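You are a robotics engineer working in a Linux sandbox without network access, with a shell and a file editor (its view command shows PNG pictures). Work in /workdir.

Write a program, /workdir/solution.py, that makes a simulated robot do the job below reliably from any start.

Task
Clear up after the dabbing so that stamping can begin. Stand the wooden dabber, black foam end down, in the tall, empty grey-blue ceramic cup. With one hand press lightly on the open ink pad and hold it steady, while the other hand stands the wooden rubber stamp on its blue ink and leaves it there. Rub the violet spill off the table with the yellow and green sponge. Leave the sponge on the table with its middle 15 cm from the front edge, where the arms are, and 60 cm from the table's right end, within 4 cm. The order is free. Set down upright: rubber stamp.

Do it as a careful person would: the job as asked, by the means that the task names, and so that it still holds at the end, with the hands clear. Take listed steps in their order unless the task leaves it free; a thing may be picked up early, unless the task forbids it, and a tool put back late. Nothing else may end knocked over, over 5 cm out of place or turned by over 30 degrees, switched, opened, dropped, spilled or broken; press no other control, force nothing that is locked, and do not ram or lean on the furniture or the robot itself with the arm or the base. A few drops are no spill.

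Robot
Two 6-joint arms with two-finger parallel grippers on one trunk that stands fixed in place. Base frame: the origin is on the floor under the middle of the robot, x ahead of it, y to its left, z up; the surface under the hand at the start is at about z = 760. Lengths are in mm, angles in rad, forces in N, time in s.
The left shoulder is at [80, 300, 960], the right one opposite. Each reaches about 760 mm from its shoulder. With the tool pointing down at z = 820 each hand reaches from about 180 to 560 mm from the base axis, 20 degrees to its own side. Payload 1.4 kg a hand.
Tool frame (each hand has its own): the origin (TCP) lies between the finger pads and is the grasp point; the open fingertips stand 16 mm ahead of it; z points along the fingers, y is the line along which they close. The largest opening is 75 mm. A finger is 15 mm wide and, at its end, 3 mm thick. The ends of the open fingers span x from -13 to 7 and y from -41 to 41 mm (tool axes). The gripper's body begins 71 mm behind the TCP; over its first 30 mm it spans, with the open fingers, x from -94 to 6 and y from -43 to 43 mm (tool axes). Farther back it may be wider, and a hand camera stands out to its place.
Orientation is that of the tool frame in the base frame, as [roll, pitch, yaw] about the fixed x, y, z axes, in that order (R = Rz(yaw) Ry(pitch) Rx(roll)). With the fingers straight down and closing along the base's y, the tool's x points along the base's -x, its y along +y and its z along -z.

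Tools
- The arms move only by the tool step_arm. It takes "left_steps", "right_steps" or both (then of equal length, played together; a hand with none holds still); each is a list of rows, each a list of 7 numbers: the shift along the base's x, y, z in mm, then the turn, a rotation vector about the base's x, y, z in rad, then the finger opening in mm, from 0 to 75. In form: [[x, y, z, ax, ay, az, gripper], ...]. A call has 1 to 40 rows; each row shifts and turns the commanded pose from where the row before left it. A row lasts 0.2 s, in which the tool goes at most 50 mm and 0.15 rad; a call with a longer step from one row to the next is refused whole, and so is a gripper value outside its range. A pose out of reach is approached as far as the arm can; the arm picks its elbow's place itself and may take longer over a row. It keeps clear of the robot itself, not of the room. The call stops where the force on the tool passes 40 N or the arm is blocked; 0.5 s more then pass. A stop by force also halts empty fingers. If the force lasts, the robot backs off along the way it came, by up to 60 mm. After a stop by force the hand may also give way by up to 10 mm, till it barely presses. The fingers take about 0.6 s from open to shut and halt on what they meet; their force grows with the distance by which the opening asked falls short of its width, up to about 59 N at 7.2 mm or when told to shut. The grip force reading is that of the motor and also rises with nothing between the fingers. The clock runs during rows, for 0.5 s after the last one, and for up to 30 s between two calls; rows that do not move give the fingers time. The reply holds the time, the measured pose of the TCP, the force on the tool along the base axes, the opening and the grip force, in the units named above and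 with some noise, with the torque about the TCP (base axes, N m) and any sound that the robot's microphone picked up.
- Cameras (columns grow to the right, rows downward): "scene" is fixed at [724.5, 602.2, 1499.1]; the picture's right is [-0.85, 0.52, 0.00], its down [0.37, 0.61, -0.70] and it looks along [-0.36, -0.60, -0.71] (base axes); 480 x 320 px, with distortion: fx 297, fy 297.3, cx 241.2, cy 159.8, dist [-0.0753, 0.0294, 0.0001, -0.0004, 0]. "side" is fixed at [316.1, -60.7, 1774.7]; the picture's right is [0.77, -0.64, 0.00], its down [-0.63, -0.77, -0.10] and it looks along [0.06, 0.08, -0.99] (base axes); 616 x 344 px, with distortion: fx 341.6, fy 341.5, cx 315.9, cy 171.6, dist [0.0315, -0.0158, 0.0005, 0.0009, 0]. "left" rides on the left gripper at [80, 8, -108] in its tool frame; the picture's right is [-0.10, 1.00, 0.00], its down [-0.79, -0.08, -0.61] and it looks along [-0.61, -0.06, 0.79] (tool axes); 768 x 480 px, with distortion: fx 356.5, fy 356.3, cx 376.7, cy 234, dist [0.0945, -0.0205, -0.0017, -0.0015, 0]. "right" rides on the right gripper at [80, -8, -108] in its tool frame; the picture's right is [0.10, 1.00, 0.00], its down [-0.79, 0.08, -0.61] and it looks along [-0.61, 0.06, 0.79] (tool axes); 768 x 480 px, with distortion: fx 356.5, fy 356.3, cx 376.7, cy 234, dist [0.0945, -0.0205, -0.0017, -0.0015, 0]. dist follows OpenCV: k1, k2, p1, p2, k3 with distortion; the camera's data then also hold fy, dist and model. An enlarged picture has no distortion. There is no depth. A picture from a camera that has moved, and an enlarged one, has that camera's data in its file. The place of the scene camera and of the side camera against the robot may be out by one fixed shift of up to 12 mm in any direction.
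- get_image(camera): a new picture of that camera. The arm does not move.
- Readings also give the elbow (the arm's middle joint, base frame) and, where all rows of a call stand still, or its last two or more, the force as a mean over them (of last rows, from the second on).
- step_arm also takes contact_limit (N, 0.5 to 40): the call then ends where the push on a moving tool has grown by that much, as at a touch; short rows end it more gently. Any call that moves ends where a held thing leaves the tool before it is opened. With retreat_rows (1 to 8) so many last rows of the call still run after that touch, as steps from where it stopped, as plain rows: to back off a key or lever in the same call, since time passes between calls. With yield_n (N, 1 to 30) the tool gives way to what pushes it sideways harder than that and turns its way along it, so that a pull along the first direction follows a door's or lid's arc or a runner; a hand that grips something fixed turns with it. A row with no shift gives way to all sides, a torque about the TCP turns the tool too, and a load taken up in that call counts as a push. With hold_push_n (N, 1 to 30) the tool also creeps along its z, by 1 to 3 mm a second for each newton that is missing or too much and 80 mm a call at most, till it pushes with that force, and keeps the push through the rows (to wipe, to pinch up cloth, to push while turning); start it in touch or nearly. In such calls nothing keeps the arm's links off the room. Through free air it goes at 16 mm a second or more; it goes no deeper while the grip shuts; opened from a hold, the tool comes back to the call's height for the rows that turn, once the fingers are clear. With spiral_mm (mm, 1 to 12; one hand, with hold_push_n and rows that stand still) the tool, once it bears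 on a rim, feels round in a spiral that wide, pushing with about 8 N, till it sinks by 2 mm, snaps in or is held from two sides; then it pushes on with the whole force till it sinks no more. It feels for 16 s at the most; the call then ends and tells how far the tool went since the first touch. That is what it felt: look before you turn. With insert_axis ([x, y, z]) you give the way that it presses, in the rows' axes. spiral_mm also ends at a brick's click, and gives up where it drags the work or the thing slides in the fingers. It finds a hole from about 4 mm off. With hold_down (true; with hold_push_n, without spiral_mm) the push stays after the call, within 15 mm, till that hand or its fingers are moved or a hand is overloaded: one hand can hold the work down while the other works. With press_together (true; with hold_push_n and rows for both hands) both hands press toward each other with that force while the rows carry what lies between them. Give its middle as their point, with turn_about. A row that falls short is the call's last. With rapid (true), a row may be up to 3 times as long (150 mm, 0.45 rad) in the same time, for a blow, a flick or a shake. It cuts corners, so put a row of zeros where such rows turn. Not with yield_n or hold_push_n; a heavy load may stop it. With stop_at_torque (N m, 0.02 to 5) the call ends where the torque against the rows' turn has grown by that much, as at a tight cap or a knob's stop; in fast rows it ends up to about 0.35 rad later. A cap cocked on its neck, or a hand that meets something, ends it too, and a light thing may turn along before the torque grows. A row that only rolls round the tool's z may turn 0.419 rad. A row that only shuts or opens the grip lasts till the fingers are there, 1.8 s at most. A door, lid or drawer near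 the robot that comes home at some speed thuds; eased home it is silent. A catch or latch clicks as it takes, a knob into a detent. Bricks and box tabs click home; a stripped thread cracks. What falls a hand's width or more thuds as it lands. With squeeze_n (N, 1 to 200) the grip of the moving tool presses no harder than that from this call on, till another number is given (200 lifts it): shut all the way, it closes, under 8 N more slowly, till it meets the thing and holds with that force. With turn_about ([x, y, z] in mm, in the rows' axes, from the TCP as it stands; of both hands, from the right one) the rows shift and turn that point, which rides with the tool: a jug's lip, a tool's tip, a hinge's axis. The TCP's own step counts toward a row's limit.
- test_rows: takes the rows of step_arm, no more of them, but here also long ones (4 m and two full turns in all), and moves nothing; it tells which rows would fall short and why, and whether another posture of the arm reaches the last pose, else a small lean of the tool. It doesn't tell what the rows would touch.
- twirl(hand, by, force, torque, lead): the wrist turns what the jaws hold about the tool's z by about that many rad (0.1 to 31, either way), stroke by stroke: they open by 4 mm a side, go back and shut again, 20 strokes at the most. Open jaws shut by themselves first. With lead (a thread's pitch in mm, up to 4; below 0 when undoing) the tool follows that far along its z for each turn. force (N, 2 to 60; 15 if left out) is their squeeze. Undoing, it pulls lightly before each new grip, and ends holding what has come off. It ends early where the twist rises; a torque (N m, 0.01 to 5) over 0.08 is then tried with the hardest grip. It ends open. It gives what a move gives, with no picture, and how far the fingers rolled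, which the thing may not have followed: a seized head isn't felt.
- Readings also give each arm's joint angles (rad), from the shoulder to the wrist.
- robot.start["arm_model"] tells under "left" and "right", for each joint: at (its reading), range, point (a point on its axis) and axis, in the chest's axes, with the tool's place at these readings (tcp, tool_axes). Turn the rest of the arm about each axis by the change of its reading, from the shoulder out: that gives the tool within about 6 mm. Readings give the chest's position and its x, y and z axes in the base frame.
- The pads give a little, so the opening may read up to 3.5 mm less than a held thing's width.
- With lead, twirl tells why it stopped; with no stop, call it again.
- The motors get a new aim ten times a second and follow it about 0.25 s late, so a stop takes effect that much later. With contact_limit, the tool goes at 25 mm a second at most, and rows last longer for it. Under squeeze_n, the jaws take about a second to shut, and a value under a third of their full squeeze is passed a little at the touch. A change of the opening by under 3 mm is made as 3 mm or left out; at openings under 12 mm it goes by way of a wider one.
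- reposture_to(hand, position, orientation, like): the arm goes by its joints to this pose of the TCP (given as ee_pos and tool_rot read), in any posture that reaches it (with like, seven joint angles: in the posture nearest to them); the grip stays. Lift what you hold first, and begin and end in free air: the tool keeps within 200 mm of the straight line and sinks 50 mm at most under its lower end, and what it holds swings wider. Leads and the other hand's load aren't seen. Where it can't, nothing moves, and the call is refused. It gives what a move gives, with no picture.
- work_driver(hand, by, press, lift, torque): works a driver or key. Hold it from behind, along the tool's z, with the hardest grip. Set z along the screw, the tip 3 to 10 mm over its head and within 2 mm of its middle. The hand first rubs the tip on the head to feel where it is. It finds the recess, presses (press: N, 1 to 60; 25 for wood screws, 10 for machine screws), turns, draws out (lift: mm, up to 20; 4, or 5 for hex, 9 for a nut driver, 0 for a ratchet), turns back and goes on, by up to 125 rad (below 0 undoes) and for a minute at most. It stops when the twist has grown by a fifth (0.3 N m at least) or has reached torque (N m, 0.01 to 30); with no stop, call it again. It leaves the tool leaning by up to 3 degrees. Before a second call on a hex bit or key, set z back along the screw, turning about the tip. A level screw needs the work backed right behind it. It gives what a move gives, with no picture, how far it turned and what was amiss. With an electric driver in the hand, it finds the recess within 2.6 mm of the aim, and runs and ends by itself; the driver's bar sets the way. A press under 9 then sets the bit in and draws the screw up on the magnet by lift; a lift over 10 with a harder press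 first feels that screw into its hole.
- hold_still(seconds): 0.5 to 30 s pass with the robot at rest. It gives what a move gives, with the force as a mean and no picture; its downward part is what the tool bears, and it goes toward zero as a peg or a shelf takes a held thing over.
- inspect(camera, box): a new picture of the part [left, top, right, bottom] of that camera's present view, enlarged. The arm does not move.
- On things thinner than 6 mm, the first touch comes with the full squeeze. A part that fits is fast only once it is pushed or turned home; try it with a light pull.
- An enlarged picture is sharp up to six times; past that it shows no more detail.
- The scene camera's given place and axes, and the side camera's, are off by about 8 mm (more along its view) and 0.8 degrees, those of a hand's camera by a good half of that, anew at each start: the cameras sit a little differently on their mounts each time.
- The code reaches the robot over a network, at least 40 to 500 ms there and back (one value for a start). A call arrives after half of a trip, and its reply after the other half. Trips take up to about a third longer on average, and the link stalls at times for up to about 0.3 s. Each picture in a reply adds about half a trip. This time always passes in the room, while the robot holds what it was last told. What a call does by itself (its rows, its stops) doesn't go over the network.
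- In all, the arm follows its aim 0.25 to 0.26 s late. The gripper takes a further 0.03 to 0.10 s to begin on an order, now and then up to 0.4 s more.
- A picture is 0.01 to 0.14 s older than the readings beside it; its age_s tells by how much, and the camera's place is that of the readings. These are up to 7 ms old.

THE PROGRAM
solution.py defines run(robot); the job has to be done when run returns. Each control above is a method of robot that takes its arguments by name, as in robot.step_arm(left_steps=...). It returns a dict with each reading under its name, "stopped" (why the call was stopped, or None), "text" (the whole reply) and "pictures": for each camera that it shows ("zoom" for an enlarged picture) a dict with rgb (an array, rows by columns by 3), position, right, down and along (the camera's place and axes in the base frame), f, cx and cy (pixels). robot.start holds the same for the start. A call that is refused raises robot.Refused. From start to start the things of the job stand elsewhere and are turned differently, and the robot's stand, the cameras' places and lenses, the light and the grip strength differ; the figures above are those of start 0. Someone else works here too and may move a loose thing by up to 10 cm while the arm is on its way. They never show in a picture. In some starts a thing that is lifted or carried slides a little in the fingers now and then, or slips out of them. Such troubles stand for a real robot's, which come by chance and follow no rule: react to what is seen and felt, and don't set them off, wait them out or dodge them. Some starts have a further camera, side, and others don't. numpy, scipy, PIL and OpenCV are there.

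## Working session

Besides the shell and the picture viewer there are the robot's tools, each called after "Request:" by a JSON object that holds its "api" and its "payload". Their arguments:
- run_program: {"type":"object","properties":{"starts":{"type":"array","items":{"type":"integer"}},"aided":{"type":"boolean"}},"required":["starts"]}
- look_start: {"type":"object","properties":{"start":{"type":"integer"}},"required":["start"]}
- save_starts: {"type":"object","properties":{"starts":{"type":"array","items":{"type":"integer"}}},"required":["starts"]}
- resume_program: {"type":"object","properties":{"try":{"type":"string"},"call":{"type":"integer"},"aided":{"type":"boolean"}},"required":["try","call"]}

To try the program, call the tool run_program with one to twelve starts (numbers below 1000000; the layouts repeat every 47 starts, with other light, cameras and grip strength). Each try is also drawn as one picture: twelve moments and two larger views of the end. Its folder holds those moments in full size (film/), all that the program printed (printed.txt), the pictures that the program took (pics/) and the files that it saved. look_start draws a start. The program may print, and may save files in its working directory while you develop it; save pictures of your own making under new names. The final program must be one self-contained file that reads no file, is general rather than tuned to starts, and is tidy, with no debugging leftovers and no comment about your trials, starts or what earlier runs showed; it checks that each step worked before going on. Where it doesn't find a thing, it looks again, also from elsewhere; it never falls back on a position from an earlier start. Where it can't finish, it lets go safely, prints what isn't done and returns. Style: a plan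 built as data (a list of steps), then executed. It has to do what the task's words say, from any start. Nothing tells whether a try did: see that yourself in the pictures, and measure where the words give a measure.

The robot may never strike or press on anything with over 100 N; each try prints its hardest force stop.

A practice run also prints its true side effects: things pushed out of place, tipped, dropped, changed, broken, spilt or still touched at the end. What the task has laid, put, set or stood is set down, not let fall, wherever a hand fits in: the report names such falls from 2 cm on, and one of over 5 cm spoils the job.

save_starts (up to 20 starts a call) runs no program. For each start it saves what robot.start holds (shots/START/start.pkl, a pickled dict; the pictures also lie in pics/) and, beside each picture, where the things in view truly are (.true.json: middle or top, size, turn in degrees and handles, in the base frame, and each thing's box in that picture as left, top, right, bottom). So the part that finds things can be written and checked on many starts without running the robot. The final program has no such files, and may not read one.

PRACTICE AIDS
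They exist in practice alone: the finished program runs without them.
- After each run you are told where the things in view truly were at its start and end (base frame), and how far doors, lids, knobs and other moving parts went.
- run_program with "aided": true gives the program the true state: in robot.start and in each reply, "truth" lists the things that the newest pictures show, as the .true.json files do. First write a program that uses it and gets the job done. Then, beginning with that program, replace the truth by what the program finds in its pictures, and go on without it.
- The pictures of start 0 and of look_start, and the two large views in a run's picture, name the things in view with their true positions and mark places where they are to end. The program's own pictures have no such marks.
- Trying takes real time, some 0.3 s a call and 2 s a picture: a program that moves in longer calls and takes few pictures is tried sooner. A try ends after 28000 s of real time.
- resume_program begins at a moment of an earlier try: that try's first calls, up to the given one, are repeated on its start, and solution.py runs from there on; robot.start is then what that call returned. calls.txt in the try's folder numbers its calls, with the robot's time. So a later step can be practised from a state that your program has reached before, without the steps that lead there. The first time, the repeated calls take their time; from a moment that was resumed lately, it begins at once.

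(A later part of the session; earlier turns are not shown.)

```bash
cd /workdir/dev; wc -l p*.py; cat p1_vision.py p2_arm.py
```

```text
  388 p1_vision.py
  155 p2_arm.py
  140 p3_find.py
   58 p3b_table.py
  220 p4_rig.py
  213 p5_eyes.py
  266 p6_handle.py
  424 p7_job.py
 1864 total
from collections import namedtuple
from contextlib import suppress
from functools import lru_cache
from itertools import chain

import cv2
import numpy as np
from scipy.spatial.distance import cdist
from scipy.spatial.transform import Rotation, Slerp

TABLE_Z = 760.0
UP = np.array([0.0, 0.0, 1.0])
FLAT = 1 - UP
rad = np.radians
norm = np.linalg.norm


# ---------------------------------------------------------------- geometry

def spin(vector):
    return Rotation.from_rotvec(np.array(vector, float)).as_matrix()


def spin_between(a, b):
    return Rotation.from_matrix(b @ np.swapaxes(a, -1, -2)).as_rotvec()


def level(angle):
    return np.stack([np.cos(angle), np.sin(angle), np.zeros_like(angle)], -1)


def bearing(vector):
    return float(np.arctan2(vector[1], vector[0]))


def wrap(angle, period=2 * np.pi):
    return (angle + period / 2) % period - period / 2


class Pose:
    """A place and a turn, or a whole row of them."""

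    def __init__(self, at, turn=None):
        at, turn = np.asarray(at, float), np.eye(3) if turn is None else turn
        count = np.broadcast_shapes(at.shape[:-1], turn.shape[:-2])
        self.at = np.broadcast_to(at, count + (3,))
        self.turn = np.broadcast_to(turn, count + (3, 3))

    @staticmethod
    def row(poses):
        return Pose(np.concatenate([p.at.reshape(-1, 3) for p in poses]),
                    np.concatenate([p.turn.reshape(-1, 3, 3) for p in poses]))

    def __len__(self):
        return len(self.at)

    def __getitem__(self, index):
        return Pose(self.at[index], self.turn[index])

    def __call__(self, points):
        points = np.asarray(points, float)
        at = self.at if points.ndim == 1 else self.at[..., None, :]
        return points @ np.swapaxes(self.turn, -1, -2) + at

    def __mul__(self, other):
        return Pose((self.turn @ other.at[..., None])[..., 0] + self.at, self.turn @ other.turn)

    def inverse(self):
        back = np.swapaxes(self.turn, -1, -2)
        return Pose(-(back @ self.at[..., None])[..., 0], back)

    def shifted(self, by):
        return Pose(self.at + by, self.turn)

    def swung(self, vector, pivot):
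        turn = spin(vector)
        return Pose(turn @ (self.at - pivot) + pivot, turn @ self.turn)

    @property
    def yaw(self):
        return bearing(self.turn[:, 0])


def on_table(xy, yaw=0.0):
    return Pose([xy[0], xy[1], TABLE_Z], spin(UP * yaw))


def all_round(place, step):
    """Upright poses at a place, turned in steps of so many degrees."""
    return Pose(place, spin(np.outer(rad(np.arange(0, 360, step)), UP)))


# ---------------------------------------------------------------- shapes of the things

def turned(*profile):
    """Points on a solid of revolution, from (radius, height) pairs."""
    ring = np.linspace(0, 2 * np.pi, 32, endpoint=False)
    return np.array([[r * np.cos(a), r * np.sin(a), z] for r, z in profile for a in ring])


def slab(length, width, low, high, corner, offset=0.0):
    """Points on a box with rounded upright edges."""
    points = []
    for k, (sx, sy) in enumerate([(1, 1), (-1, 1), (-1, -1), (1, -1)]):
        middle = np.array([sx * (length / 2 - corner), sy * (width / 2 - corner) + offset, 0])
        for angle in np.linspace(k, k + 1, 5) * np.pi / 2:
            points += [middle + corner * level(angle) + z * UP for z in (low, high)]
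    return np.array(points)


# Each thing is a list of convex parts with a colour; later parts cover earlier ones.
SHAPES = {
    "dabber": [("dark", turned((12.5, 0), (12.5, 20.5))),
               ("wood", turned((12.2, 20.5), (12.2, 24.5), (4.2, 28))),
               ("wood", turned((4.2, 28), (4.2, 100)))],
    "stamp": [("wood", np.vstack([slab(62, 32, 6, 16, 2), slab(59, 29, 4, 18, 1)])),
              ("wood", turned((8.5, 18), (7, 36))),
              ("wood", turned((7, 36), (15, 56), (15.7, 62), (14.5, 70), (7, 78)))],
    "cup": [("slate", turned((33, 0), (35, 95))),
            ("hollow", turned((30.5, 95)))],
    "pad": [("case", slab(110, 70, 0, 8, 3, 37)),
            ("case", slab(110, 72, 0, 16, 3, -36)),
            ("ink", slab(98, 60, 14, 14, 2, -36))],
    "sponge": [("foam", slab(93.5, 63, 0, 32, 8)),
               ("green", slab(93.5, 63, 25, 32, 8))],
}

INK = np.array([0.0, -36.0, 14.0])
CUP_FLOOR, CUP_RIM = 6.0, 95.0

# Colours against white: middle and half range of the hue in degrees, full strength, highest saturation.
HUES = {"wood": (-55, 14, 0.19, 3), "slate": (140, 22, 0.08, 0.34), "ink": (122, 18, 0.22, 3),
        "green": (-146, 25, 0.15, 3), "foam": (-115, 50, 0.15, 3), "violet": (50, 28, 0.12, 3)}


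# ---------------------------------------------------------------- pictures

def ramp(value, low, high):
    return np.clip((value - low) / (high - low), 0, 1)


def white_of(rgb):
    """The colour of the white surfaces that fill most of a whole picture."""
    pixels = cv2.resize(rgb, None, fx=0.25, fy=0.25, interpolation=cv2.INTER_AREA)
    pixels = pixels.reshape(-1, 3).astype(np.float32)
    pixels = pixels[pixels.max(1) < 252]
    light = pixels.mean(1)
    return np.median(pixels[light >= np.percentile(light, 60)], 0)


class View:
    """A picture with its camera, and maps of how much each pixel is of each colour."""

    def __init__(self, camera, picture, white=None):
        self.camera, self.rgb = camera, picture["rgb"]
        self.size = np.array(self.rgb.shape[1::-1])
        self.eye = Pose(picture["position"], np.column_stack([picture[k] for k in ("right", "down", "along")]))
        self.carrier, self.mount = self.eye, Pose(np.zeros(3))
        self.focal = np.array([picture["f"], picture.get("fy", picture["f"])])
        self.centre = np.array([picture["cx"], picture["cy"]])
        self.dist = np.array(picture.get("dist", np.zeros(5)), float)
        self.white = white_of(self.rgb) if white is None else white
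        self.open = np.ones(self.rgb.shape[:2], np.float32)
        smooth = cv2.GaussianBlur(self.rgb.astype(np.float32), (0, 0), 0.8)
        self.tone = np.log((smooth + 6) / (self.white + 6)).astype(np.float32)
        red, green, blue = np.moveaxis(self.tone, 2, 0)
        self.hue = np.degrees(np.arctan2(blue - green, red - green))
        self.chroma = np.hypot(red - green, blue - green)
        self.light = np.exp(self.tone.mean(2))
        self.maps = {}

    def colour(self, name):
        if name not in self.maps:
            if name == "dark":
                value = ramp(self.light, 0.66, 0.42) * ramp(self.chroma, 0.24, 0.14)
            elif name == "case":
                value = np.maximum(ramp(self.light, 0.72, 0.45), self.colour("ink"))
            elif name == "hollow":
                value = ramp(self.light, 0.75, 0.3) * ramp(self.chroma, 0.5, 0.38)
            else:
                middle, spread, strength, most = HUES[name]
                value = (ramp(np.abs(wrap(self.hue - middle, 360)), spread + 6, spread - 2)
                         * ramp(self.chroma * self.light, 0.2 * strength, strength)
                         * ramp(self.chroma, 1.25 * most, most))
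            self.maps[name] = value.astype(np.float32)
        return self.maps[name]

    def project(self, points):
        local = (np.asarray(points, float) - self.eye.at) @ self.eye.turn
        flat = np.clip(local[..., :2] / np.maximum(local[..., 2:], 5.0), -1.6, 1.6)
        x, y = flat[..., 0], flat[..., 1]
        k1, k2, p1, p2, k3 = self.dist
        r2 = x * x + y * y
        gain = 1 + r2 * (k1 + r2 * (k2 + r2 * k3))
        bent = np.stack([x * gain + 2 * p1 * x * y + p2 * (r2 + 2 * x * x),
                         y * gain + p1 * (r2 + 2 * y * y) + 2 * p2 * x * y], -1)
        return bent * self.focal + self.centre

    def rays(self, pixels):
        flat = ((np.asarray(pixels, float) - self.centre) / self.focal).reshape(-1, 1, 2)
        flat = cv2.undistortPoints(flat, np.eye(3), self.dist).reshape(-1, 2)
        rays = np.column_stack([flat, np.ones(len(flat))]) @ self.eye.turn.T
        return rays / norm(rays, axis=1, keepdims=True)

    def ground(self, pixels, height=0.0):
        """Where the pixels' rays meet a level plane above the table."""
        rays = self.rays(pixels)
        return self.eye.at + rays * (TABLE_Z + height - self.eye.at[2]) / np.minimum(rays[:, 2:], -0.02)

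    def sample(self, image, pixels):
        pixels = np.asarray(pixels, np.float32)
        rows = pixels.reshape(len(pixels), -1, 2)
        values = cv2.remap(image, rows[..., 0], rows[..., 1], cv2.INTER_LINEAR)
        return values.reshape(pixels.shape[:-1] + image.shape[2:])

    def scale(self, point):
        """Pixels to a millimetre at a point."""
        return self.focal[0] / max((point - self.eye.at) @ self.eye.turn[:, 2], 30.0)


# ---------------------------------------------------------------- fitting a shape to a picture

def outline(view, parts, pose, spacing):
    """Points along the visible outline of each part: (colour, own points, outward normals)."""
    pixels = [view.project(pose(points)).astype(np.float32) for _, points in parts]
    hulls = [cv2.convexHull(p, returnPoints=False).ravel() for p in pixels]
    result = []
    for i, (colour, points) in enumerate(parts):
        ring = np.append(hulls[i], hulls[i][0])
        steps = np.diff(pixels[i][ring], axis=0)
        lengths = norm(steps, axis=1) + 1e-6
        ends = np.cumsum(lengths)
        marks = np.arange(spacing / 2, ends[-1], max(spacing, ends[-1] / 150))
        k = np.searchsorted(ends, marks)
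        share = ((ends[k] - marks) / lengths[k])[:, None]
        own = points[ring[k]] * share + points[ring[k + 1]] * (1 - share)
        normals = np.column_stack([steps[k, 1], -steps[k, 0]]) / lengths[k, None]
        edge = view.project(pose(own))
        keep = np.ones(len(own), bool)
        for j, (other, _) in enumerate(parts):
            if j > i or (j < i and other == colour):
                hull = pixels[j][hulls[j]]
                probes = edge + normals * (1 if other == colour else -2)
                keep &= np.array([cv2.pointPolygonTest(hull, tuple(p), True) < -0.5 for p in probes], bool)
        if keep.any():
            result.append((colour, own[keep], normals[keep]))
    return result


def find_edges(view, colour, pixels, normals, reach):
    """For each outline point, how far along its normal the colour ends, and how clearly."""
    side = 3
    offsets = np.arange(-reach - side, reach + side + 1)
    lines = pixels[:, None] + offsets[:, None] * normals[:, None]
    values = view.sample(view.colour(colour), lines)
    shown = view.sample(view.open, lines)
    kernel = np.array([[1.0] * side + [0.0] + [-1.0] * side], np.float32) / side
    steps = cv2.filter2D(values, -1, kernel)[:, side:-side]
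    steps *= cv2.erode(shown, np.ones((1, 2 * side + 1), np.uint8))[:, side:-side] > 0.99
    offsets = offsets[side:-side]
    best = np.argmax(steps * (1 - 0.4 * np.abs(offsets) / reach), axis=1)
    clear = steps[np.arange(len(best)), best]
    near = offsets[best][:, None] + np.arange(-3.0, 3.01, 0.5)
    tones = np.exp(view.sample(view.tone, pixels[:, None] + near[..., None] * normals[:, None]))
    change = tones[:, -1] - tones[:, 0]
    slope = np.maximum(np.einsum("ijk,ik->ij", np.diff(tones, axis=1), change), 0) ** 2 + 1e-12
    exact = (slope * (near[:, 1:] - 0.25)).sum(1) / slope.sum(1)
    return exact, ramp(clear, 0.15, 0.5)


def middle_of(parts):
    points = np.vstack([points for _, points in parts])
    return (points.min(0) + points.max(0)) / 2


def fit_outline(view, parts, pose, covariance, start=np.zeros(3), reaches=(14, 10, 6, 4, 3, 3)):
    """The shift and the turn about its middle that lay a shape's outline on the edges seen.

    Takes the covariance of these six numbers; gives them, their new covariance and the fitted pose.
    """
    middle = pose(middle_of(parts))
    root = np.linalg.cholesky(covariance)
    numbers = np.linalg.solve(root, np.append(start, np.zeros(3)))
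    weighted = np.zeros((1, 6))

    def placed(values):
        change = root @ values
        return pose.swung(change[3:], middle).shifted(change[:3])

    for reach in reaches:
        found = []
        for colour, own, normals in outline(view, parts, placed(numbers), 3.0):
            pixels = view.project(placed(numbers)(own))
            shift, clear = find_edges(view, colour, pixels, normals, reach)
            found.append((own, normals, pixels + shift[:, None] * normals, clear))
        if not found:
            break
        own, normals, edges, clear = (np.concatenate(x) for x in zip(*found))
        trust = clear * min(1.0, 40 / max(clear.sum(), 1))

        def errors(values):
            return ((view.project(placed(values)(own)) - edges) * normals).sum(1)

        for _ in range(2):
            now = errors(numbers)
            weight = np.sqrt(trust / (1 + (now / (0.3 * reach)) ** 2)) / (0.25 * reach)
            weighted = 100 * weight[:, None] * np.column_stack([errors(numbers + n) - now for n in np.eye(6) / 100])
            numbers = numbers - np.linalg.solve(weighted.T @ weighted + np.eye(6), weighted.T @ (weight * now) + numbers)
    return root @ numbers, root @ np.linalg.solve(weighted.T @ weighted + np.eye(6), root.T), placed(numbers)


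def agreement(view, parts, pose):
    """How well the picture shows a shape at a pose (0 to 1), and how much of it is in view."""
    gap = np.clip(2.5 * view.scale(pose.at), 1.0, 3.0)
    scores, shown = {}, {}
    for colour, own, normals in outline(view, parts, pose, 2.0):
        pairs = view.project(pose(own))[:, None] + np.array([-gap, gap + 0.5])[:, None] * normals[:, None]
        inside, outside = view.sample(view.colour(colour), pairs).T
        seen = view.sample(view.open, pairs).min(1) > 0.99
        scores.setdefault(colour, []).extend(ramp(inside - outside, 0.05, 0.45)[seen])
        shown.setdefault(colour, []).extend(seen)
    means = [np.mean(scores[colour]) for colour in scores if np.mean(shown[colour]) > 0.3]
    if not means:
        return 0.0, 0.0
    return float(0.5 * np.mean(means) + 0.5 * np.min(means)), float(np.concatenate(list(shown.values())).mean())


def slide_shape(view, parts, pose, span):
    """Slides a shape over the picture by up to span pixels; gives the best overlap and its pose."""
    pixels = [view.project(pose(points)) for _, points in parts]
    every = np.vstack(pixels)
    shrink = max(1.0, np.ptp(every, axis=0).max() / 44)
    corner = every.min(0) - 4 * shrink
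    size = np.ceil(np.ptp(every, axis=0) / shrink).astype(int) + 9
    margin = int(np.ceil(span / shrink))
    warp = np.array([[shrink, 0, corner[0] - margin * shrink], [0, shrink, corner[1] - margin * shrink]])
    total = 0.0
    colours = list(dict.fromkeys(colour for colour, _ in parts))
    for colour in colours:
        mask = np.zeros(size[::-1], np.uint8)
        for (other, _), p in zip(parts, pixels):
            if other == colour or (colour, other) == ("dark", "wood"):
                hull = cv2.convexHull(np.round((p - corner) / shrink * 16).astype(np.int32))
                cv2.fillConvexPoly(mask, hull, 255 * (other == colour), cv2.LINE_8, 4)
        inner = (mask > 0).astype(np.float32)
        ring = cv2.dilate(inner, np.ones((7, 7), np.uint8)) - inner
        window = cv2.warpAffine(view.colour(colour) * view.open, warp, tuple(size + 2 * margin),
                                flags=cv2.INTER_LINEAR | cv2.WARP_INVERSE_MAP)
        kernel = inner / max(inner.sum(), 1) - 0.8 * ring / max(ring.sum(), 1)
        total = total + cv2.matchTemplate(window, kernel, cv2.TM_CCORR) / len(colours)
    _, best, _, place = cv2.minMaxLoc(total)
    middle = pose(middle_of(parts))
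    old = view.project(middle)
    rays = view.rays([old, old + (np.array(place) - margin) * shrink])
    return best, pose.shifted((rays[1] - rays[0]) * norm(middle - view.eye.at))


# ---------------------------------------------------------------- the fingers in a hand's picture

# Sections of a finger along the tool's z: (z, far side in x, thickness).
FINGER = [(15.5, -5, 2.5), (5, -14.5, 4.0), (-14, -27.5, 7.7), (-35, -41, 17.3), (-52, -52, 22.3)]


def finger_parts(opening):
    parts = []
    for sign in (-1, 1):
        sections = [[[7, sign * opening / 2, z], [7, sign * (opening / 2 + thick), z],
                     [far, sign * opening / 2, z]] for z, far, thick in FINGER]
        parts += [("dark", np.array(a + b, float)) for a, b in zip(sections, sections[1:])]
    return parts


def hide(view, parts, pose, border=3):
    """Marks what a shape covers as not seen."""
    for _, points in parts:
        hull = cv2.convexHull(np.round(view.project(pose(points))).astype(np.int32))
        cv2.fillConvexPoly(view.open, hull, 0.0)
        cv2.polylines(view.open, [hull], True, 0.0, 2 * border)


def measure_mount(view, tool, opening):
    """Where a hand's camera sits on the tool, judged from the fingers if they are clear."""
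    parts = finger_parts(opening)
    view.open[int(0.7 * view.size[1]):] = 0
    change, _, pose = fit_outline(view, parts, tool, np.diag([12.0] * 3 + [0.003] * 3) ** 2,
                                  reaches=(30, 20, 12, 8, 5, 3, 3))
    clear = agreement(view, parts, pose)[0] > 0.5 and norm(change) < 24
    return (pose if clear else tool).inverse() * view.eye
from p1_vision import *


# ---------------------------------------------------------------- the arms' kinematics

SIDE = {"left": 1.0, "right": -1.0}
OTHER = {"left": "right", "right": "left"}
UPPER_ARM, FOREARM, WRIST, HAND, TCP_OFFSET, ELBOW_OFFSET = 263.95, 252.2, 74.1, 166.1, 44.2, 0.2403
# Usable ranges of base yaw, shoulder, elbow, wrist pitch, wrist yaw and roll.
JOINT_LOW = np.array([-2.3, -1.2, 0.48, -1.5, -1.35, -2.02])
JOINT_HIGH = np.array([2.3, 2.0, 2.90, 1.5, 1.35, 2.02])


def aimed(heading, tilt, roll=0.0):
    """Tool turns whose z leans by tilt from straight down toward heading, then rolled about z."""
    angles = np.stack(np.broadcast_arrays(heading, np.pi - np.asarray(tilt), roll), -1)
    return Rotation.from_euler("ZYZ", angles).as_matrix()


def arm_base(hand):
    return np.array([60.0, 300.0 * SIDE[hand], 960.0])


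def joints_for(hand, tools):
    """Joint angles, elbow up, for a row of tool poses; a pose too far away gets a straight elbow."""
    x, z = tools.turn[:, :, 0], tools.turn[:, :, 2]
    wrist = tools.at - HAND * z - TCP_OFFSET * x - arm_base(hand)
    yaw = np.arctan2(wrist[:, 1], wrist[:, 0])
    across = level(yaw + np.pi / 2)
    pitch = np.arctan2((z * level(yaw)).sum(1), z[:, 2]) % (2 * np.pi)
    out = norm(wrist[:, :2], axis=1) - 20 - WRIST * np.sin(pitch)
    rise = wrist[:, 2] - WRIST * np.cos(pitch)
    bend = np.arccos(np.clip((out ** 2 + rise ** 2 - UPPER_ARM ** 2 - FOREARM ** 2)
                             / (2 * UPPER_ARM * FOREARM), -1, 1))
    shoulder = np.arctan2(out, rise) - np.arctan2(FOREARM * np.sin(bend), UPPER_ARM + FOREARM * np.cos(bend))
    elbow = bend + ELBOW_OFFSET
    unrolled = np.cos(pitch)[:, None] * level(yaw) - np.sin(pitch)[:, None] * UP
    roll = np.arctan2((x * np.cross(z, unrolled)).sum(1), (x * unrolled).sum(1))
    sideways = np.arcsin(np.clip((z * across).sum(1), -1, 1))
    return np.column_stack([yaw, shoulder, elbow, pitch - shoulder - elbow, sideways, roll])


def links_for(hand, joints):
    """The tool poses, and the shoulder, elbow, wrist and wrist motor, for a row of joint angles."""
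    yaw, shoulder, elbow, wrist, sideways, roll = joints.T
    ahead = level(yaw)

    def along(angle):
        return np.sin(angle)[:, None] * ahead + np.cos(angle)[:, None] * UP

    pitch = shoulder + elbow + wrist
    points = [arm_base(hand) + 20 * ahead]
    points.append(points[-1] + UPPER_ARM * along(shoulder))
    points.append(points[-1] + FOREARM * along(shoulder + elbow - ELBOW_OFFSET))
    centre = points[-1] + WRIST * along(pitch)
    unrolled = along(pitch + np.pi / 2)
    points.append(centre - 55 * unrolled)
    z = np.cos(sideways)[:, None] * along(pitch) + np.sin(sideways)[:, None] * level(yaw + np.pi / 2)
    x = np.cos(roll)[:, None] * unrolled + np.sin(roll)[:, None] * np.cross(z, unrolled)
    return Pose(centre + HAND * z + TCP_OFFSET * x, np.stack([x, np.cross(z, x), z], -1)), points


def nudged(hand, tools, offsets):
    """Where a tool pose, or a row of them, gets to if the joints turn a little further."""
    joints = joints_for(hand, Pose.row([tools]))
    moved = links_for(hand, joints + offsets)[0] * links_for(hand, joints)[0].inverse() * tools
    return moved[0] if tools.at.ndim == offsets.ndim == 1 else moved


def leverage(hand, tool):
    """How the turn of each joint shifts and turns the tool."""
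    moved = nudged(hand, tool, 1e-4 * np.eye(6))
    return np.hstack([moved.at - tool.at, spin_between(tool.turn, moved.turn)]).T / 1e-4


def joint_slack(joints):
    return np.minimum(joints - JOINT_LOW, JOINT_HIGH - joints).min(1)


# ---------------------------------------------------------------- keeping clear

@lru_cache(maxsize=None)
def gripper_balls(opening):
    """Balls (x, y, z, radius in the tool frame) that fill the gripper; the fingertips come first."""
    sections = [(13.5, (4.5, -3), 1.2, 2.5), (3, (3.5, -5, -13), 2, 3.5), (-12, (2, -12, -26), 4, 5),
                (-28, (-2, -20, -42), 7, 9), (-46, (-6, -30, -55, -78), 11, 13),
                (-62, (-8, -32, -56, -80), 13, 14)]
    balls = [(x, sign * (opening / 2 + out), z, radius)
             for z, xs, out, radius in sections for x in xs for sign in (-1, 1)]
    balls += [(x, y, -74, 17) for x in (-10, -44, -78) for y in (-27, 0, 27)]
    balls += [(-44, 0, z, 33) for z in (-105, -135, -170)] + [(-80, 0, -98, 20)]
    balls += [(x, 0, -116, 8) for x in (5, 25, 45, 62)] + [(85, 0, -114, 22)]
    return np.array(balls, float)


TIP_BALLS, FINGER_BALLS = 10, 22


def arm_balls(hand, joints, tools, opening):
    """The middles and radii of balls that fill an arm, for a row of joint angles and tool poses."""
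    shoulder, elbow, wrist, motor = links_for(hand, joints)[1]
    own = gripper_balls(opening)
    links = [motor, wrist, elbow, (shoulder + elbow) / 2] + [wrist + (elbow - wrist) * s for s in (0.25, 0.5, 0.75)]
    return (np.concatenate([tools(own[:, :3]), np.stack(links, 1)], 1),
            np.append(own[:, 3], [42, 48, 50, 45, 45, 45, 45]))


def solids_of(parts):
    """Each part as a box with rounded upright edges: (middle, half sizes, corner radius)."""
    solids = []
    for _, points in parts:
        middle, half = (points.max(0) + points.min(0)) / 2, np.ptp(points, axis=0) / 2
        spare = norm(half[:2]) - norm((points - middle)[:, :2], axis=1).max()
        solids.append((middle, half, min(spare / (np.sqrt(2) - 1), half[:2].min())))
    return solids


SOLIDS = {name: solids_of(parts) for name, parts in SHAPES.items()}
SOLIDS["clutter"] = [(np.array([560.0, -800.0, 90.0]), np.array([320.0, 320.0, 90.0]), 0.0)]
SOLIDS["stand"] = [(np.array([0.0, 0.0, 440.0]), np.array([110.0, 390.0, 440.0]), 0.0),
                   (np.array([0.0, 0.0, 1300.0]), np.array([45.0, 45.0, 450.0]), 45.0)]


def outside(a, b):
    """The distance to a right-angled corner, from those to its two sides."""
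    return np.sqrt(np.maximum(a, 0) ** 2 + np.maximum(b, 0) ** 2) + np.minimum(np.maximum(a, b), 0)


def distance_to(name, pose, points):
    """How far points lie from a thing."""
    x, y, z = np.moveaxis((points - pose.at) @ pose.turn, -1, 0)
    nearest = np.inf
    for middle, half, corner in SOLIDS[name]:
        long, wide = np.abs(x - middle[0]) - half[0] + corner, np.abs(y - middle[1]) - half[1] + corner
        nearest = np.minimum(nearest, outside(outside(long, wide) - corner, np.abs(z - middle[2]) - half[2]))
    return nearest


def shape_points(name, count=60):
    points = np.vstack([points for _, points in SHAPES[name]])
    return points[np.linspace(0, len(points) - 1, count).astype(int)]


def ball_gap(middles, radii, others, far=60.0):
    """The gap between each set of balls in a row and one other set, as far as it matters."""
    centres, sizes = others
    gaps = np.full(middles.shape[:2], far)
    for group in np.array_split(np.arange(len(centres)), 1 + len(centres) // 30):
        middle = centres[group].mean(0)
        reach = (norm(centres[group] - middle, axis=1) + sizes[group]).max() + radii + far
        near = np.einsum("ijk,ijk->ij", middles - middle, middles - middle) < reach ** 2
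        if near.any():
            found = (cdist(centres[group], middles[near]) - sizes[group, None]).min(0)
            gaps[near] = np.minimum(gaps[near], found - np.broadcast_to(radii, near.shape)[near])
    return gaps.min(1)
```

```bash
cd /workdir/dev; cat p3_find.py p3b_table.py p4_rig.py
```

```text
from p2_arm import *


# ---------------------------------------------------------------- finding things in a picture

def resting(name, turn):
    """The pose of a thing that lies on a level plane through the origin, turned so."""
    points = np.vstack([points for _, points in SHAPES[name]]) @ turn.T
    return Pose(-np.append((points.min(0) + points.max(0))[:2] / 2, points[:, 2].min()), turn)


# The ways in which each thing can rest, upright first, each with the turn after which it looks the same.
RESTS = {
    "dabber": [(Pose(np.zeros(3)), 0), (resting("dabber", spin([0, rad(96), 0])), 2 * np.pi)],
    "stamp": [(Pose(np.zeros(3)), np.pi), (resting("stamp", spin([rad(90), 0, 0])), 2 * np.pi),
              (resting("stamp", spin([0, rad(109), 0])), 2 * np.pi)],
    "cup": [(Pose(np.zeros(3)), 0)],
    "pad": [(Pose(np.zeros(3)), 2 * np.pi)],
    "sponge": [(Pose(np.zeros(3)), np.pi), (resting("sponge", spin([np.pi, 0, 0])), np.pi)],
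}
MIDDLE = {name: middle_of(parts) for name, parts in SHAPES.items()}


def candidates(view, name, around, radius, rests, count):
    """The likeliest places of a thing on the table near a point: (overlap, pose)."""
    step = max(35.0, 0.13 * norm(view.eye.at - around))
    reach = np.arange(-(radius // step), radius // step + 1) * step
    seeds = np.array([around + [x, y, 0] for x in reach for y in reach if np.hypot(x, y) <= radius])
    pixels = view.project(seeds + 30 * UP)
    found = []
    for seed in seeds[((pixels > -25) & (pixels < view.size + 25)).all(1)]:
        for rest, period in rests:
            for yaw in np.arange(0, period + 0.01, rad(24)):
                score, pose = slide_shape(view, SHAPES[name], on_table(seed, yaw) * rest, 0.8 * step * view.scale(seed))
                middle = view.ground(view.project(pose(MIDDLE[name])), rest(MIDDLE[name])[2])[0]
                found.append((score, pose.shifted(middle - pose(MIDDLE[name])), middle))
    best = []
    for score, pose, middle in sorted(found, key=lambda item: -item[0]):
        if len(best) < count and all(norm(middle - other(MIDDLE[name])) > 30 or pose.turn[2] @ other.turn[2] < 0.9
                                     for _, other in best):
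            best.append((score, pose))
    return best


class Belief:
    """Where the things stand and how far each camera is off, with their joint covariance: a Kalman filter.

    A camera is off by a shift and a turn. For a hand these change from pose to pose, and come on top of
    what the lasting offsets of its six joints bring about.
    """

    FIXED_ERROR = np.array([11.0] * 3 + [0.014] * 3)
    HAND_ERROR = np.array([2.5] * 3 + [0.009] * 3 + [0.022, 0.03, 0.036, 0.048, 0.048, 0.032])

    def __init__(self):
        cameras = dict(left=self.HAND_ERROR, right=self.HAND_ERROR, scene=self.FIXED_ERROR, side=self.FIXED_ERROR)
        sizes = {**cameras, **dict.fromkeys(SHAPES, np.ones(3))}
        ends = np.cumsum([len(size) for size in sizes.values()])
        self.slot = {name: np.arange(end - len(sizes[name]), end) for name, end in zip(sizes, ends)}
        self.covariance = np.diag(np.concatenate(list(sizes.values())) ** 2)
        self.error = {camera: np.zeros(len(size)) for camera, size in cameras.items()}
        self.things, self.lost = {}, set(SHAPES)
        for hand in SIDE:
            # The offsets all but cancel at the fingertips in the middle of the arm's range.
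            effect = np.zeros((3, len(self.covariance)))
            effect[:, self.slot[hand][6:]] = leverage(hand, Pose([430, 250 * SIDE[hand], 820], aimed(0, 0)))[:3]
            shared = effect @ self.covariance
            self.covariance -= shared.T @ np.linalg.solve(shared @ effect.T + 16 * np.eye(3), shared)

    def middle(self, name):
        return self.things[name](MIDDLE[name])

    def doubt(self, name):
        return np.sqrt(self.covariance.diagonal()[self.slot[name][:2]].sum())

    def as_true(self, camera, poses):
        """The true poses of a fixed camera or of a hand's tool, from those that are read."""
        error = self.error[camera]
        poses = nudged(camera, poses, error[6:]) if camera in SIDE else poses
        return Pose(poses.at + error[:3], spin(error[3:6]) @ poses.turn)

    def as_read(self, hand, tools):
        error = self.error[hand]
        return nudged(hand, Pose(tools.at - error[:3], spin(-error[3:6]) @ tools.turn), -error[6:])

    def correct(self, view):
        view.eye = self.as_true(view.camera, view.carrier) * view.mount

    def loosen(self, name, keep, size):
        """Keeps only a share of what is known about a camera or thing whose errors have that size."""
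        slot = self.slot[name]
        self.covariance[slot] *= keep[:, None]
        self.covariance[:, slot] *= keep
        self.covariance[slot, slot] += (1 - keep ** 2) * size ** 2

    def moved(self, hand, amount):
        keep = np.repeat([0.5, 0.998], 6) ** amount
        self.loosen(hand, keep, self.HAND_ERROR)
        self.error[hand] = self.error[hand] * keep

    def put(self, name, pose, doubt):
        self.things[name] = pose
        self.loosen(name, np.zeros(3), np.array([doubt, doubt, min(doubt / 60, 0.3)]))

    def lose(self, name, pose):
        """A thing has fallen from that pose, to somewhere below it."""
        self.put(name, on_table(pose(MIDDLE[name])), 80)
        self.lost.add(name)

    def sight(self, view, name):
        """Looks for a thing where it is expected; if it is there, takes that in and tells how well it was seen."""
        parts, pose, middle = SHAPES[name], self.things[name], self.middle(name)
        self.correct(view)
        effect = np.zeros((6, len(self.covariance)))
        effect[:, self.slot[name]] = np.eye(6)[:, [0, 1, 5]]
        swing = -np.eye(6)
        swing[:3, 3:] = np.cross(np.eye(3), middle - view.carrier.at)
        effect[:, self.slot[view.camera][:6]] = swing
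        if view.camera in SIDE:
            effect[:, self.slot[view.camera][6:]] = swing @ leverage(view.camera, view.carrier)
        along = np.append(middle - view.eye.at, np.zeros(3)) * 0.015
        inexact = np.diag([0.8] * 3 + [0.06 if name == "cup" else 0.02] * 3) ** 2 + np.outer(along, along)
        expected = effect @ self.covariance @ effect.T + inexact
        span = 2 * np.sqrt(expected.diagonal()[:3].sum()) * view.scale(middle)
        start = slide_shape(view, parts, pose, span)[1].at - pose.at
        change, left, fitted = fit_outline(view, parts, pose, expected, start)
        score, shown = agreement(view, parts, fitted)
        self.last = (name, score, shown, change @ np.linalg.solve(expected, change), change, fitted)
        if score < (0.45 if name == "cup" else 0.55) or shown < 0.3 or change @ np.linalg.solve(expected, change) > 30:
            return 0.0
        gain = np.linalg.solve(expected, effect @ self.covariance).T
        self.covariance = self.covariance - gain @ (expected - left) @ gain.T
        change = gain @ change
        self.error = {camera: error + change[self.slot[camera]] for camera, error in self.error.items()}
        for other, pose in self.things.items():
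            x, y, yaw = change[self.slot[other]]
            self.things[other] = pose.swung(UP * yaw, self.middle(other)).shifted([x, y, 0])
        self.correct(view)
        self.lost.discard(name)
        return score * shown
from p3_find import *


# ---------------------------------------------------------------- the table and the spill

def patch(frame, xs, ys):
    """A grid of points on the table, along the axes of a pose."""
    x, y = np.meshgrid(xs, ys, indexing="ij")
    return frame(np.stack([x, y, np.zeros(x.shape)], -1))


def overhead(view, image, points):
    """What a view's image holds at points on the table, and which of them it shows."""
    pixels = view.project(points)
    ahead = (points - view.eye.at) @ view.eye.turn[:, 2] > 0.45 * norm(points - view.eye.at, axis=-1)
    return view.sample(image, pixels), ahead & (view.sample(view.open, pixels) > 0.99)


def find_edge(views, frame, across, along, turns):
    """Finds where the light table top gives way to the darker floor.

    Tries lines near the frame's y axis, with the table toward its x. Gives the length of edge seen
    and a frame on the best line.
    """
    best = (0.0, frame)
    step = across[1] - across[0]
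    for turn in turns:
        tried = frame.swung(UP * turn, frame.at)
        points, length = patch(tried, across, along), 0.0
        for view in views:
            light, seen = overhead(view, view.light, points)
            inner, outer = np.minimum(light[4:-2], light[6:]), np.maximum(light[2:-4], light[:-6])
            clear = ramp(inner, 0.72, 0.88) * ramp(light[4:-2] - light[2:-4], 0.02, 0.09) * ramp(inner - outer, 0.0, 0.07)
            clear *= 0.4 + 0.6 * ramp(outer, 0.4, 0.6)
            length = length + (clear * (seen[6:] & seen[:-6])).sum(1) * (along[1] - along[0])
        length = np.convolve(length, [0.3, 0.4, 0.3], "same")
        if length.max() > best[0]:
            best = (length.max(), tried * Pose([across[3] + step * np.argmax(length), 0, 0]))
    return best


def find_stains(view, area):
    """Which points of a 2 mm grid on the table are violet, which are darker than their surroundings, and which are seen."""
    violet, seen = overhead(view, view.colour("violet"), area)
    light = np.where(seen, overhead(view, view.light, area)[0], 0).astype(np.float32)
    around = cv2.morphologyEx(cv2.blur(light, (3, 3)), cv2.MORPH_CLOSE, np.ones((21, 21), np.uint8))
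    sharp = cv2.morphologyEx(light, cv2.MORPH_GRADIENT, np.ones((5, 5), np.uint8)) > 0.15 * around
    seen = cv2.erode(seen.astype(np.uint8), np.ones((5, 5), np.uint8)) > 0
    return (violet > 0.45) & seen, (light < 0.82 * around) & sharp & seen, seen


def find_spill(view, area):
    """The points of a grid on the table that lie in its largest violet blot."""
    violet, seen = overhead(view, view.colour("violet"), area)
    marked = ((violet > 0.45) & seen).astype(np.uint8)
    count, labels = cv2.connectedComponents(cv2.dilate(marked, np.ones((5, 5), np.uint8)))
    blots = [area[(labels == k) & (marked > 0)] for k in range(1, count)]
    return max(blots, key=len, default=np.zeros((0, 3)))
from p3b_table import *


# ---------------------------------------------------------------- moving the arms

class Setback(Exception):
    """A move or a check did not go as planned."""


class Robot:
    """The robot's controls, with a refused call turned into a setback."""

    def __init__(self, robot):
        self.robot, self.start = robot, robot.start

    def __getattr__(self, name):
        def call(**arguments):
            try:
                return getattr(self.robot, name)(**arguments)
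            except self.robot.Refused as refusal:
                raise Setback(f"{name} was refused: {refusal}") from refusal
        return call


class Arms:
    """The two arms: where they truly are, what they can reach without touching anything, and their moves."""

    def __init__(self, robot, belief):
        self.robot, self.belief, self.readings = robot, belief, robot.start
        self.opening = dict.fromkeys(SIDE, 75.0)
        self.held = {}
        self.front = None
        self.chance = np.random.default_rng(0)

    def width(self, hand):
        return float(self.readings[hand + "_grip_width"])

    def reading(self, hand):
        return Pose(self.readings[hand + "_ee_pos"],
                    Rotation.from_euler("xyz", self.readings[hand + "_tool_rot"]).as_matrix())

    def tool(self, hand):
        return self.belief.as_true(hand, self.reading(hand))

    def joints(self, hand, tools):
        return joints_for(hand, tools) - self.belief.error[hand][6:]

    def balls(self, hand, tools=None, opening=None):
        """Balls that fill an arm as it stands, or in all of some poses."""
        tools = Pose.row([self.tool(hand)]) if tools is None else tools
        middles, radii = arm_balls(hand, self.joints(hand, tools), tools,
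                                   self.width(hand) if opening is None else opening)
        return middles.reshape(-1, 3), np.tile(radii, len(tools))

    def standing(self, but=()):
        carried = [name for name, _ in self.held.values()]
        return {name: pose for name, pose in self.belief.things.items() if name not in (*but, *carried)}

    def clearance(self, hand, joints, tools, opening, touching=(), other=None):
        """How near an arm and its load come to anything but the things that fingers and load are to touch."""
        middles, radii = arm_balls(hand, joints, tools, opening)
        gaps = [(middles[:, TIP_BALLS:, 2] - radii[TIP_BALLS:]).min(1) - TABLE_Z + 12,
                ball_gap(middles, radii, other or self.balls(OTHER[hand])) - 5]
        fixtures = [("stand", Pose(np.zeros(3)))] + [("clutter", self.front)] * (self.front is not None)
        gaps += [(distance_to(name, pose, middles[:, :-5]) - radii[:-5]).min(1) for name, pose in fixtures]
        body = slice(FINGER_BALLS, len(radii))
        if hand in self.held:
            name, grip = self.held[hand]
            load = tools(grip(shape_points(name)))
            gaps.append(0.5 * self.front.inverse()(load.mean(1))[:, 0])
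            middles, radii = np.concatenate([middles, load], 1), np.append(radii, np.zeros(load.shape[1]))
        for name, pose in self.standing().items():
            part = body if name in touching else slice(None)
            gap = (distance_to(name, pose, middles[:, part]) - radii[part]).min(1) + 8 * (name in touching)
            gaps.append(gap * 30 / (30 + max(self.belief.doubt(name) - 5, 0)))
        return np.min(gaps, 0)

    def ease(self, hand, tools, opening, touching=(), other=None):
        """For each tool pose: 1 if it is well in reach and clear of everything, down to 0 if it won't do."""
        joints = self.joints(hand, tools)
        ease = ramp(joint_slack(joints), 0.0, 0.25) ** 0.7
        for part in np.array_split(np.flatnonzero(ease), 1 + np.count_nonzero(ease) // 400):
            if len(part):
                gap = self.clearance(hand, joints[part], tools[part], opening, touching, other)
                ease[part] = np.minimum(ease[part], ramp(gap, 3, 35))
        return ease

    def holds(self, hand):
        return self.width(hand) > 2.5 and self.readings[hand + "_grip_force"] > 2.0

    def send(self, hand, rows, **options):
        """Plays rows of shifts and turns; tells whether they ran through."""
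        rows = [[*map(float, row), float(self.opening[hand])] for row in rows]
        for first in range(0, len(rows), 40):
            self.readings = self.robot.step_arm(**{hand + "_steps": rows[first:first + 40]}, **options)
            stopped = self.readings["stopped"]
            if stopped and hand in self.held:
                self.readings = self.robot.hold_still(seconds=1.0)
            if hand in self.held and not self.holds(hand):
                name, grip = self.held.pop(hand)
                self.belief.lose(name, self.tool(hand) * grip)
                raise Setback(f"the {name} slipped out of the fingers")
            if stopped and "held thing left" not in stopped:
                raise Setback(f"the {hand} arm was stopped: {stopped}")
            if stopped:
                return False
        return True

    def rows(self, hand, path, pace):
        """Rows that follow a row of poses at so many millimetres each."""
        path = self.belief.as_read(hand, path)
        effort = np.maximum(norm(np.diff(path.at, axis=0), axis=1),
                            300 * norm(spin_between(path.turn[:-1], path.turn[1:]), axis=1))
        marks = np.append(0, np.cumsum(effort / pace + 1e-6))
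        times = np.linspace(0, marks[-1], int(np.ceil(marks[-1])) + 1)
        places = np.column_stack([np.interp(times, marks, axis) for axis in path.at.T])
        turns = Slerp(marks, Rotation.from_matrix(path.turn))(times).as_matrix()
        return np.hstack([np.diff(places, axis=0), spin_between(turns[:-1], turns[1:])])

    def follow(self, hand, path, pace, **options):
        """Goes along a row of poses, and takes it up again after a false alarm of a lost load."""
        for _ in range(6):
            tool = self.tool(hand)
            if self.send(hand, self.rows(hand, Pose.row([tool, path]), pace), **options):
                return
            path = path[min(np.argmin(norm(path.at - self.tool(hand).at, axis=1)) + 1, len(path) - 1):]

    def arrive(self, hand, goal, within=2.0, pace=15):
        """Goes straight to a pose, and makes up for what the soft joints leave undone."""
        for _ in range(5):
            tool = self.tool(hand)
            if norm(goal.at - tool.at) < within and norm(spin_between(tool.turn, goal.turn)) < 0.015 * within:
                return
            self.follow(hand, Pose.row([goal]), pace)
        if norm(goal.at - self.tool(hand).at) > within + 8:
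            raise Setback(f"the {hand} hand does not get to its place")

    def touch_down(self, hand, force, rows=8, **options):
        """Lets the tool sink till it bears on something."""
        self.send(hand, np.zeros((rows, 6)), hold_push_n=force, insert_axis=[0, 0, -1], **options)

    def drag(self, hand, places, force):
        """Drags the tool, pressed down, from place to place; in the end takes the strain off the soft joints."""
        strain = np.zeros(3)

        def push(shift, pace):
            count = int(norm(shift) / pace) + 1
            rows = np.tile(np.append(shift / count, np.zeros(3)), (count, 1))
            return self.send(hand, rows, hold_push_n=force, insert_axis=[0, 0, -1])

        for place in places:
            for share in (1.0, 0.85, 0.85, 0.85):
                before = self.reading(hand).at
                shift = share * (place - self.tool(hand).at) * FLAT
                if norm(shift) < 9 or norm(strain + shift * 0.2) > 90:
                    break
                through = push(shift, 7)
                strain = (strain + shift - (self.reading(hand).at - before)) * FLAT * through
        push(-strain, 15)

    def rise(self, hand, by):
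        self.arrive(hand, self.tool(hand).shifted(by * UP), 0.35 * by, by / 4)

    def detours(self, hand, ends):
        """Pairs of joint angles to pass near either end of a way: the arm raised or drawn back, then random ones."""
        raises = np.array([[0, -up - back, 1.3 * back, up - 0.3 * back, 0, 0]
                           for up, back in [(0, 0), (0.1, 0), (0.22, 0), (0.4, 0), (0.15, 0.4), (0.4, 0.5)]])
        vias = []
        for end in ends:
            drawn = Pose.row([end.shifted(0.4 * far * UP - far * end.turn[:, 2]) for far in (60, 140)])
            vias.append(np.vstack([self.joints(hand, Pose.row([end])) + raises, self.joints(hand, drawn)]))
        plain = np.array([(first, last) for first in vias[0] for last in vias[1]])
        yield plain
        for _ in range(3):
            yield plain + self.chance.normal([0, -0.2, 0, 0, 0, 0], [0.25, 0.2, 0.35, 0.35, 0.25, 0.2], plain.shape)

    def route(self, hand, goal):
        """A way through the air that keeps high and clear of everything."""
        ends = Pose.row([self.tool(hand), goal])
        start, end = self.joints(hand, ends)
        blend = np.column_stack([np.interp(np.linspace(0, 1, 37), [0, 0.2, 0.8, 1], unit) for unit in np.eye(4)])
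        best = (np.inf, None, -np.inf)
        for pairs in self.detours(hand, ends):
            for vias in pairs.clip(JOINT_LOW, JOINT_HIGH):
                joints = blend @ [start, *vias, end]
                tools = links_for(hand, joints + self.belief.error[hand][6:])[0]
                steps = np.diff(tools.at, axis=0, prepend=tools.at[:1])
                run, flat = np.cumsum(norm(steps, axis=1)), np.cumsum(norm(steps * FLAT, axis=1))
                high = tools(gripper_balls(0)[:, :3])[..., 2].min(1) - TABLE_Z
                want_high = np.minimum(high[0] + 0.8 * flat, high[-1] + 0.8 * (flat[-1] - flat)).clip(None, 125)
                cost = run[-1] + 8 * (want_high - high).max()
                if cost < best[0]:
                    gap = self.clearance(hand, joints, tools, max(self.width(hand), self.opening[hand]))
                    want_gap = np.minimum(gap[0] + 0.3 * run, gap[-1] + 0.3 * (run[-1] - run)).clip(None, 40)
                    cost += 40 * (want_gap - gap).max()
                    if cost < best[0]:
                        best = (cost, tools, gap.min() - min(gap[0], gap[-1], 15))
            if best[2] > -2:
                break
        if best[2] < -9:
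            raise Setback(f"no clear way for the {hand} arm")
        return best[1][1:]

    def travel(self, hand, goal, within=12.0):
        self.follow(hand, self.route(hand, goal), 24 if hand in self.held else 34)
        self.arrive(hand, goal, within)

    @staticmethod
    def rest(hand):
        return Pose([260, 330 * SIDE[hand], 970], aimed(0, 0))

    def park(self, hand):
        if norm(self.tool(hand).at - self.rest(hand).at) > 30:
            self.travel(hand, self.rest(hand), 25)

    def grip(self, hand, opening, rows=3, **options):
        """Moves the fingers evenly to an opening."""
        steps = [[0.0] * 6 + [float(width)] for width in np.linspace(self.width(hand), opening, rows + 1)[1:].clip(0, 75)]
        self.readings = self.robot.step_arm(**{hand + "_steps": steps}, **options)
        self.opening[hand] = opening
```

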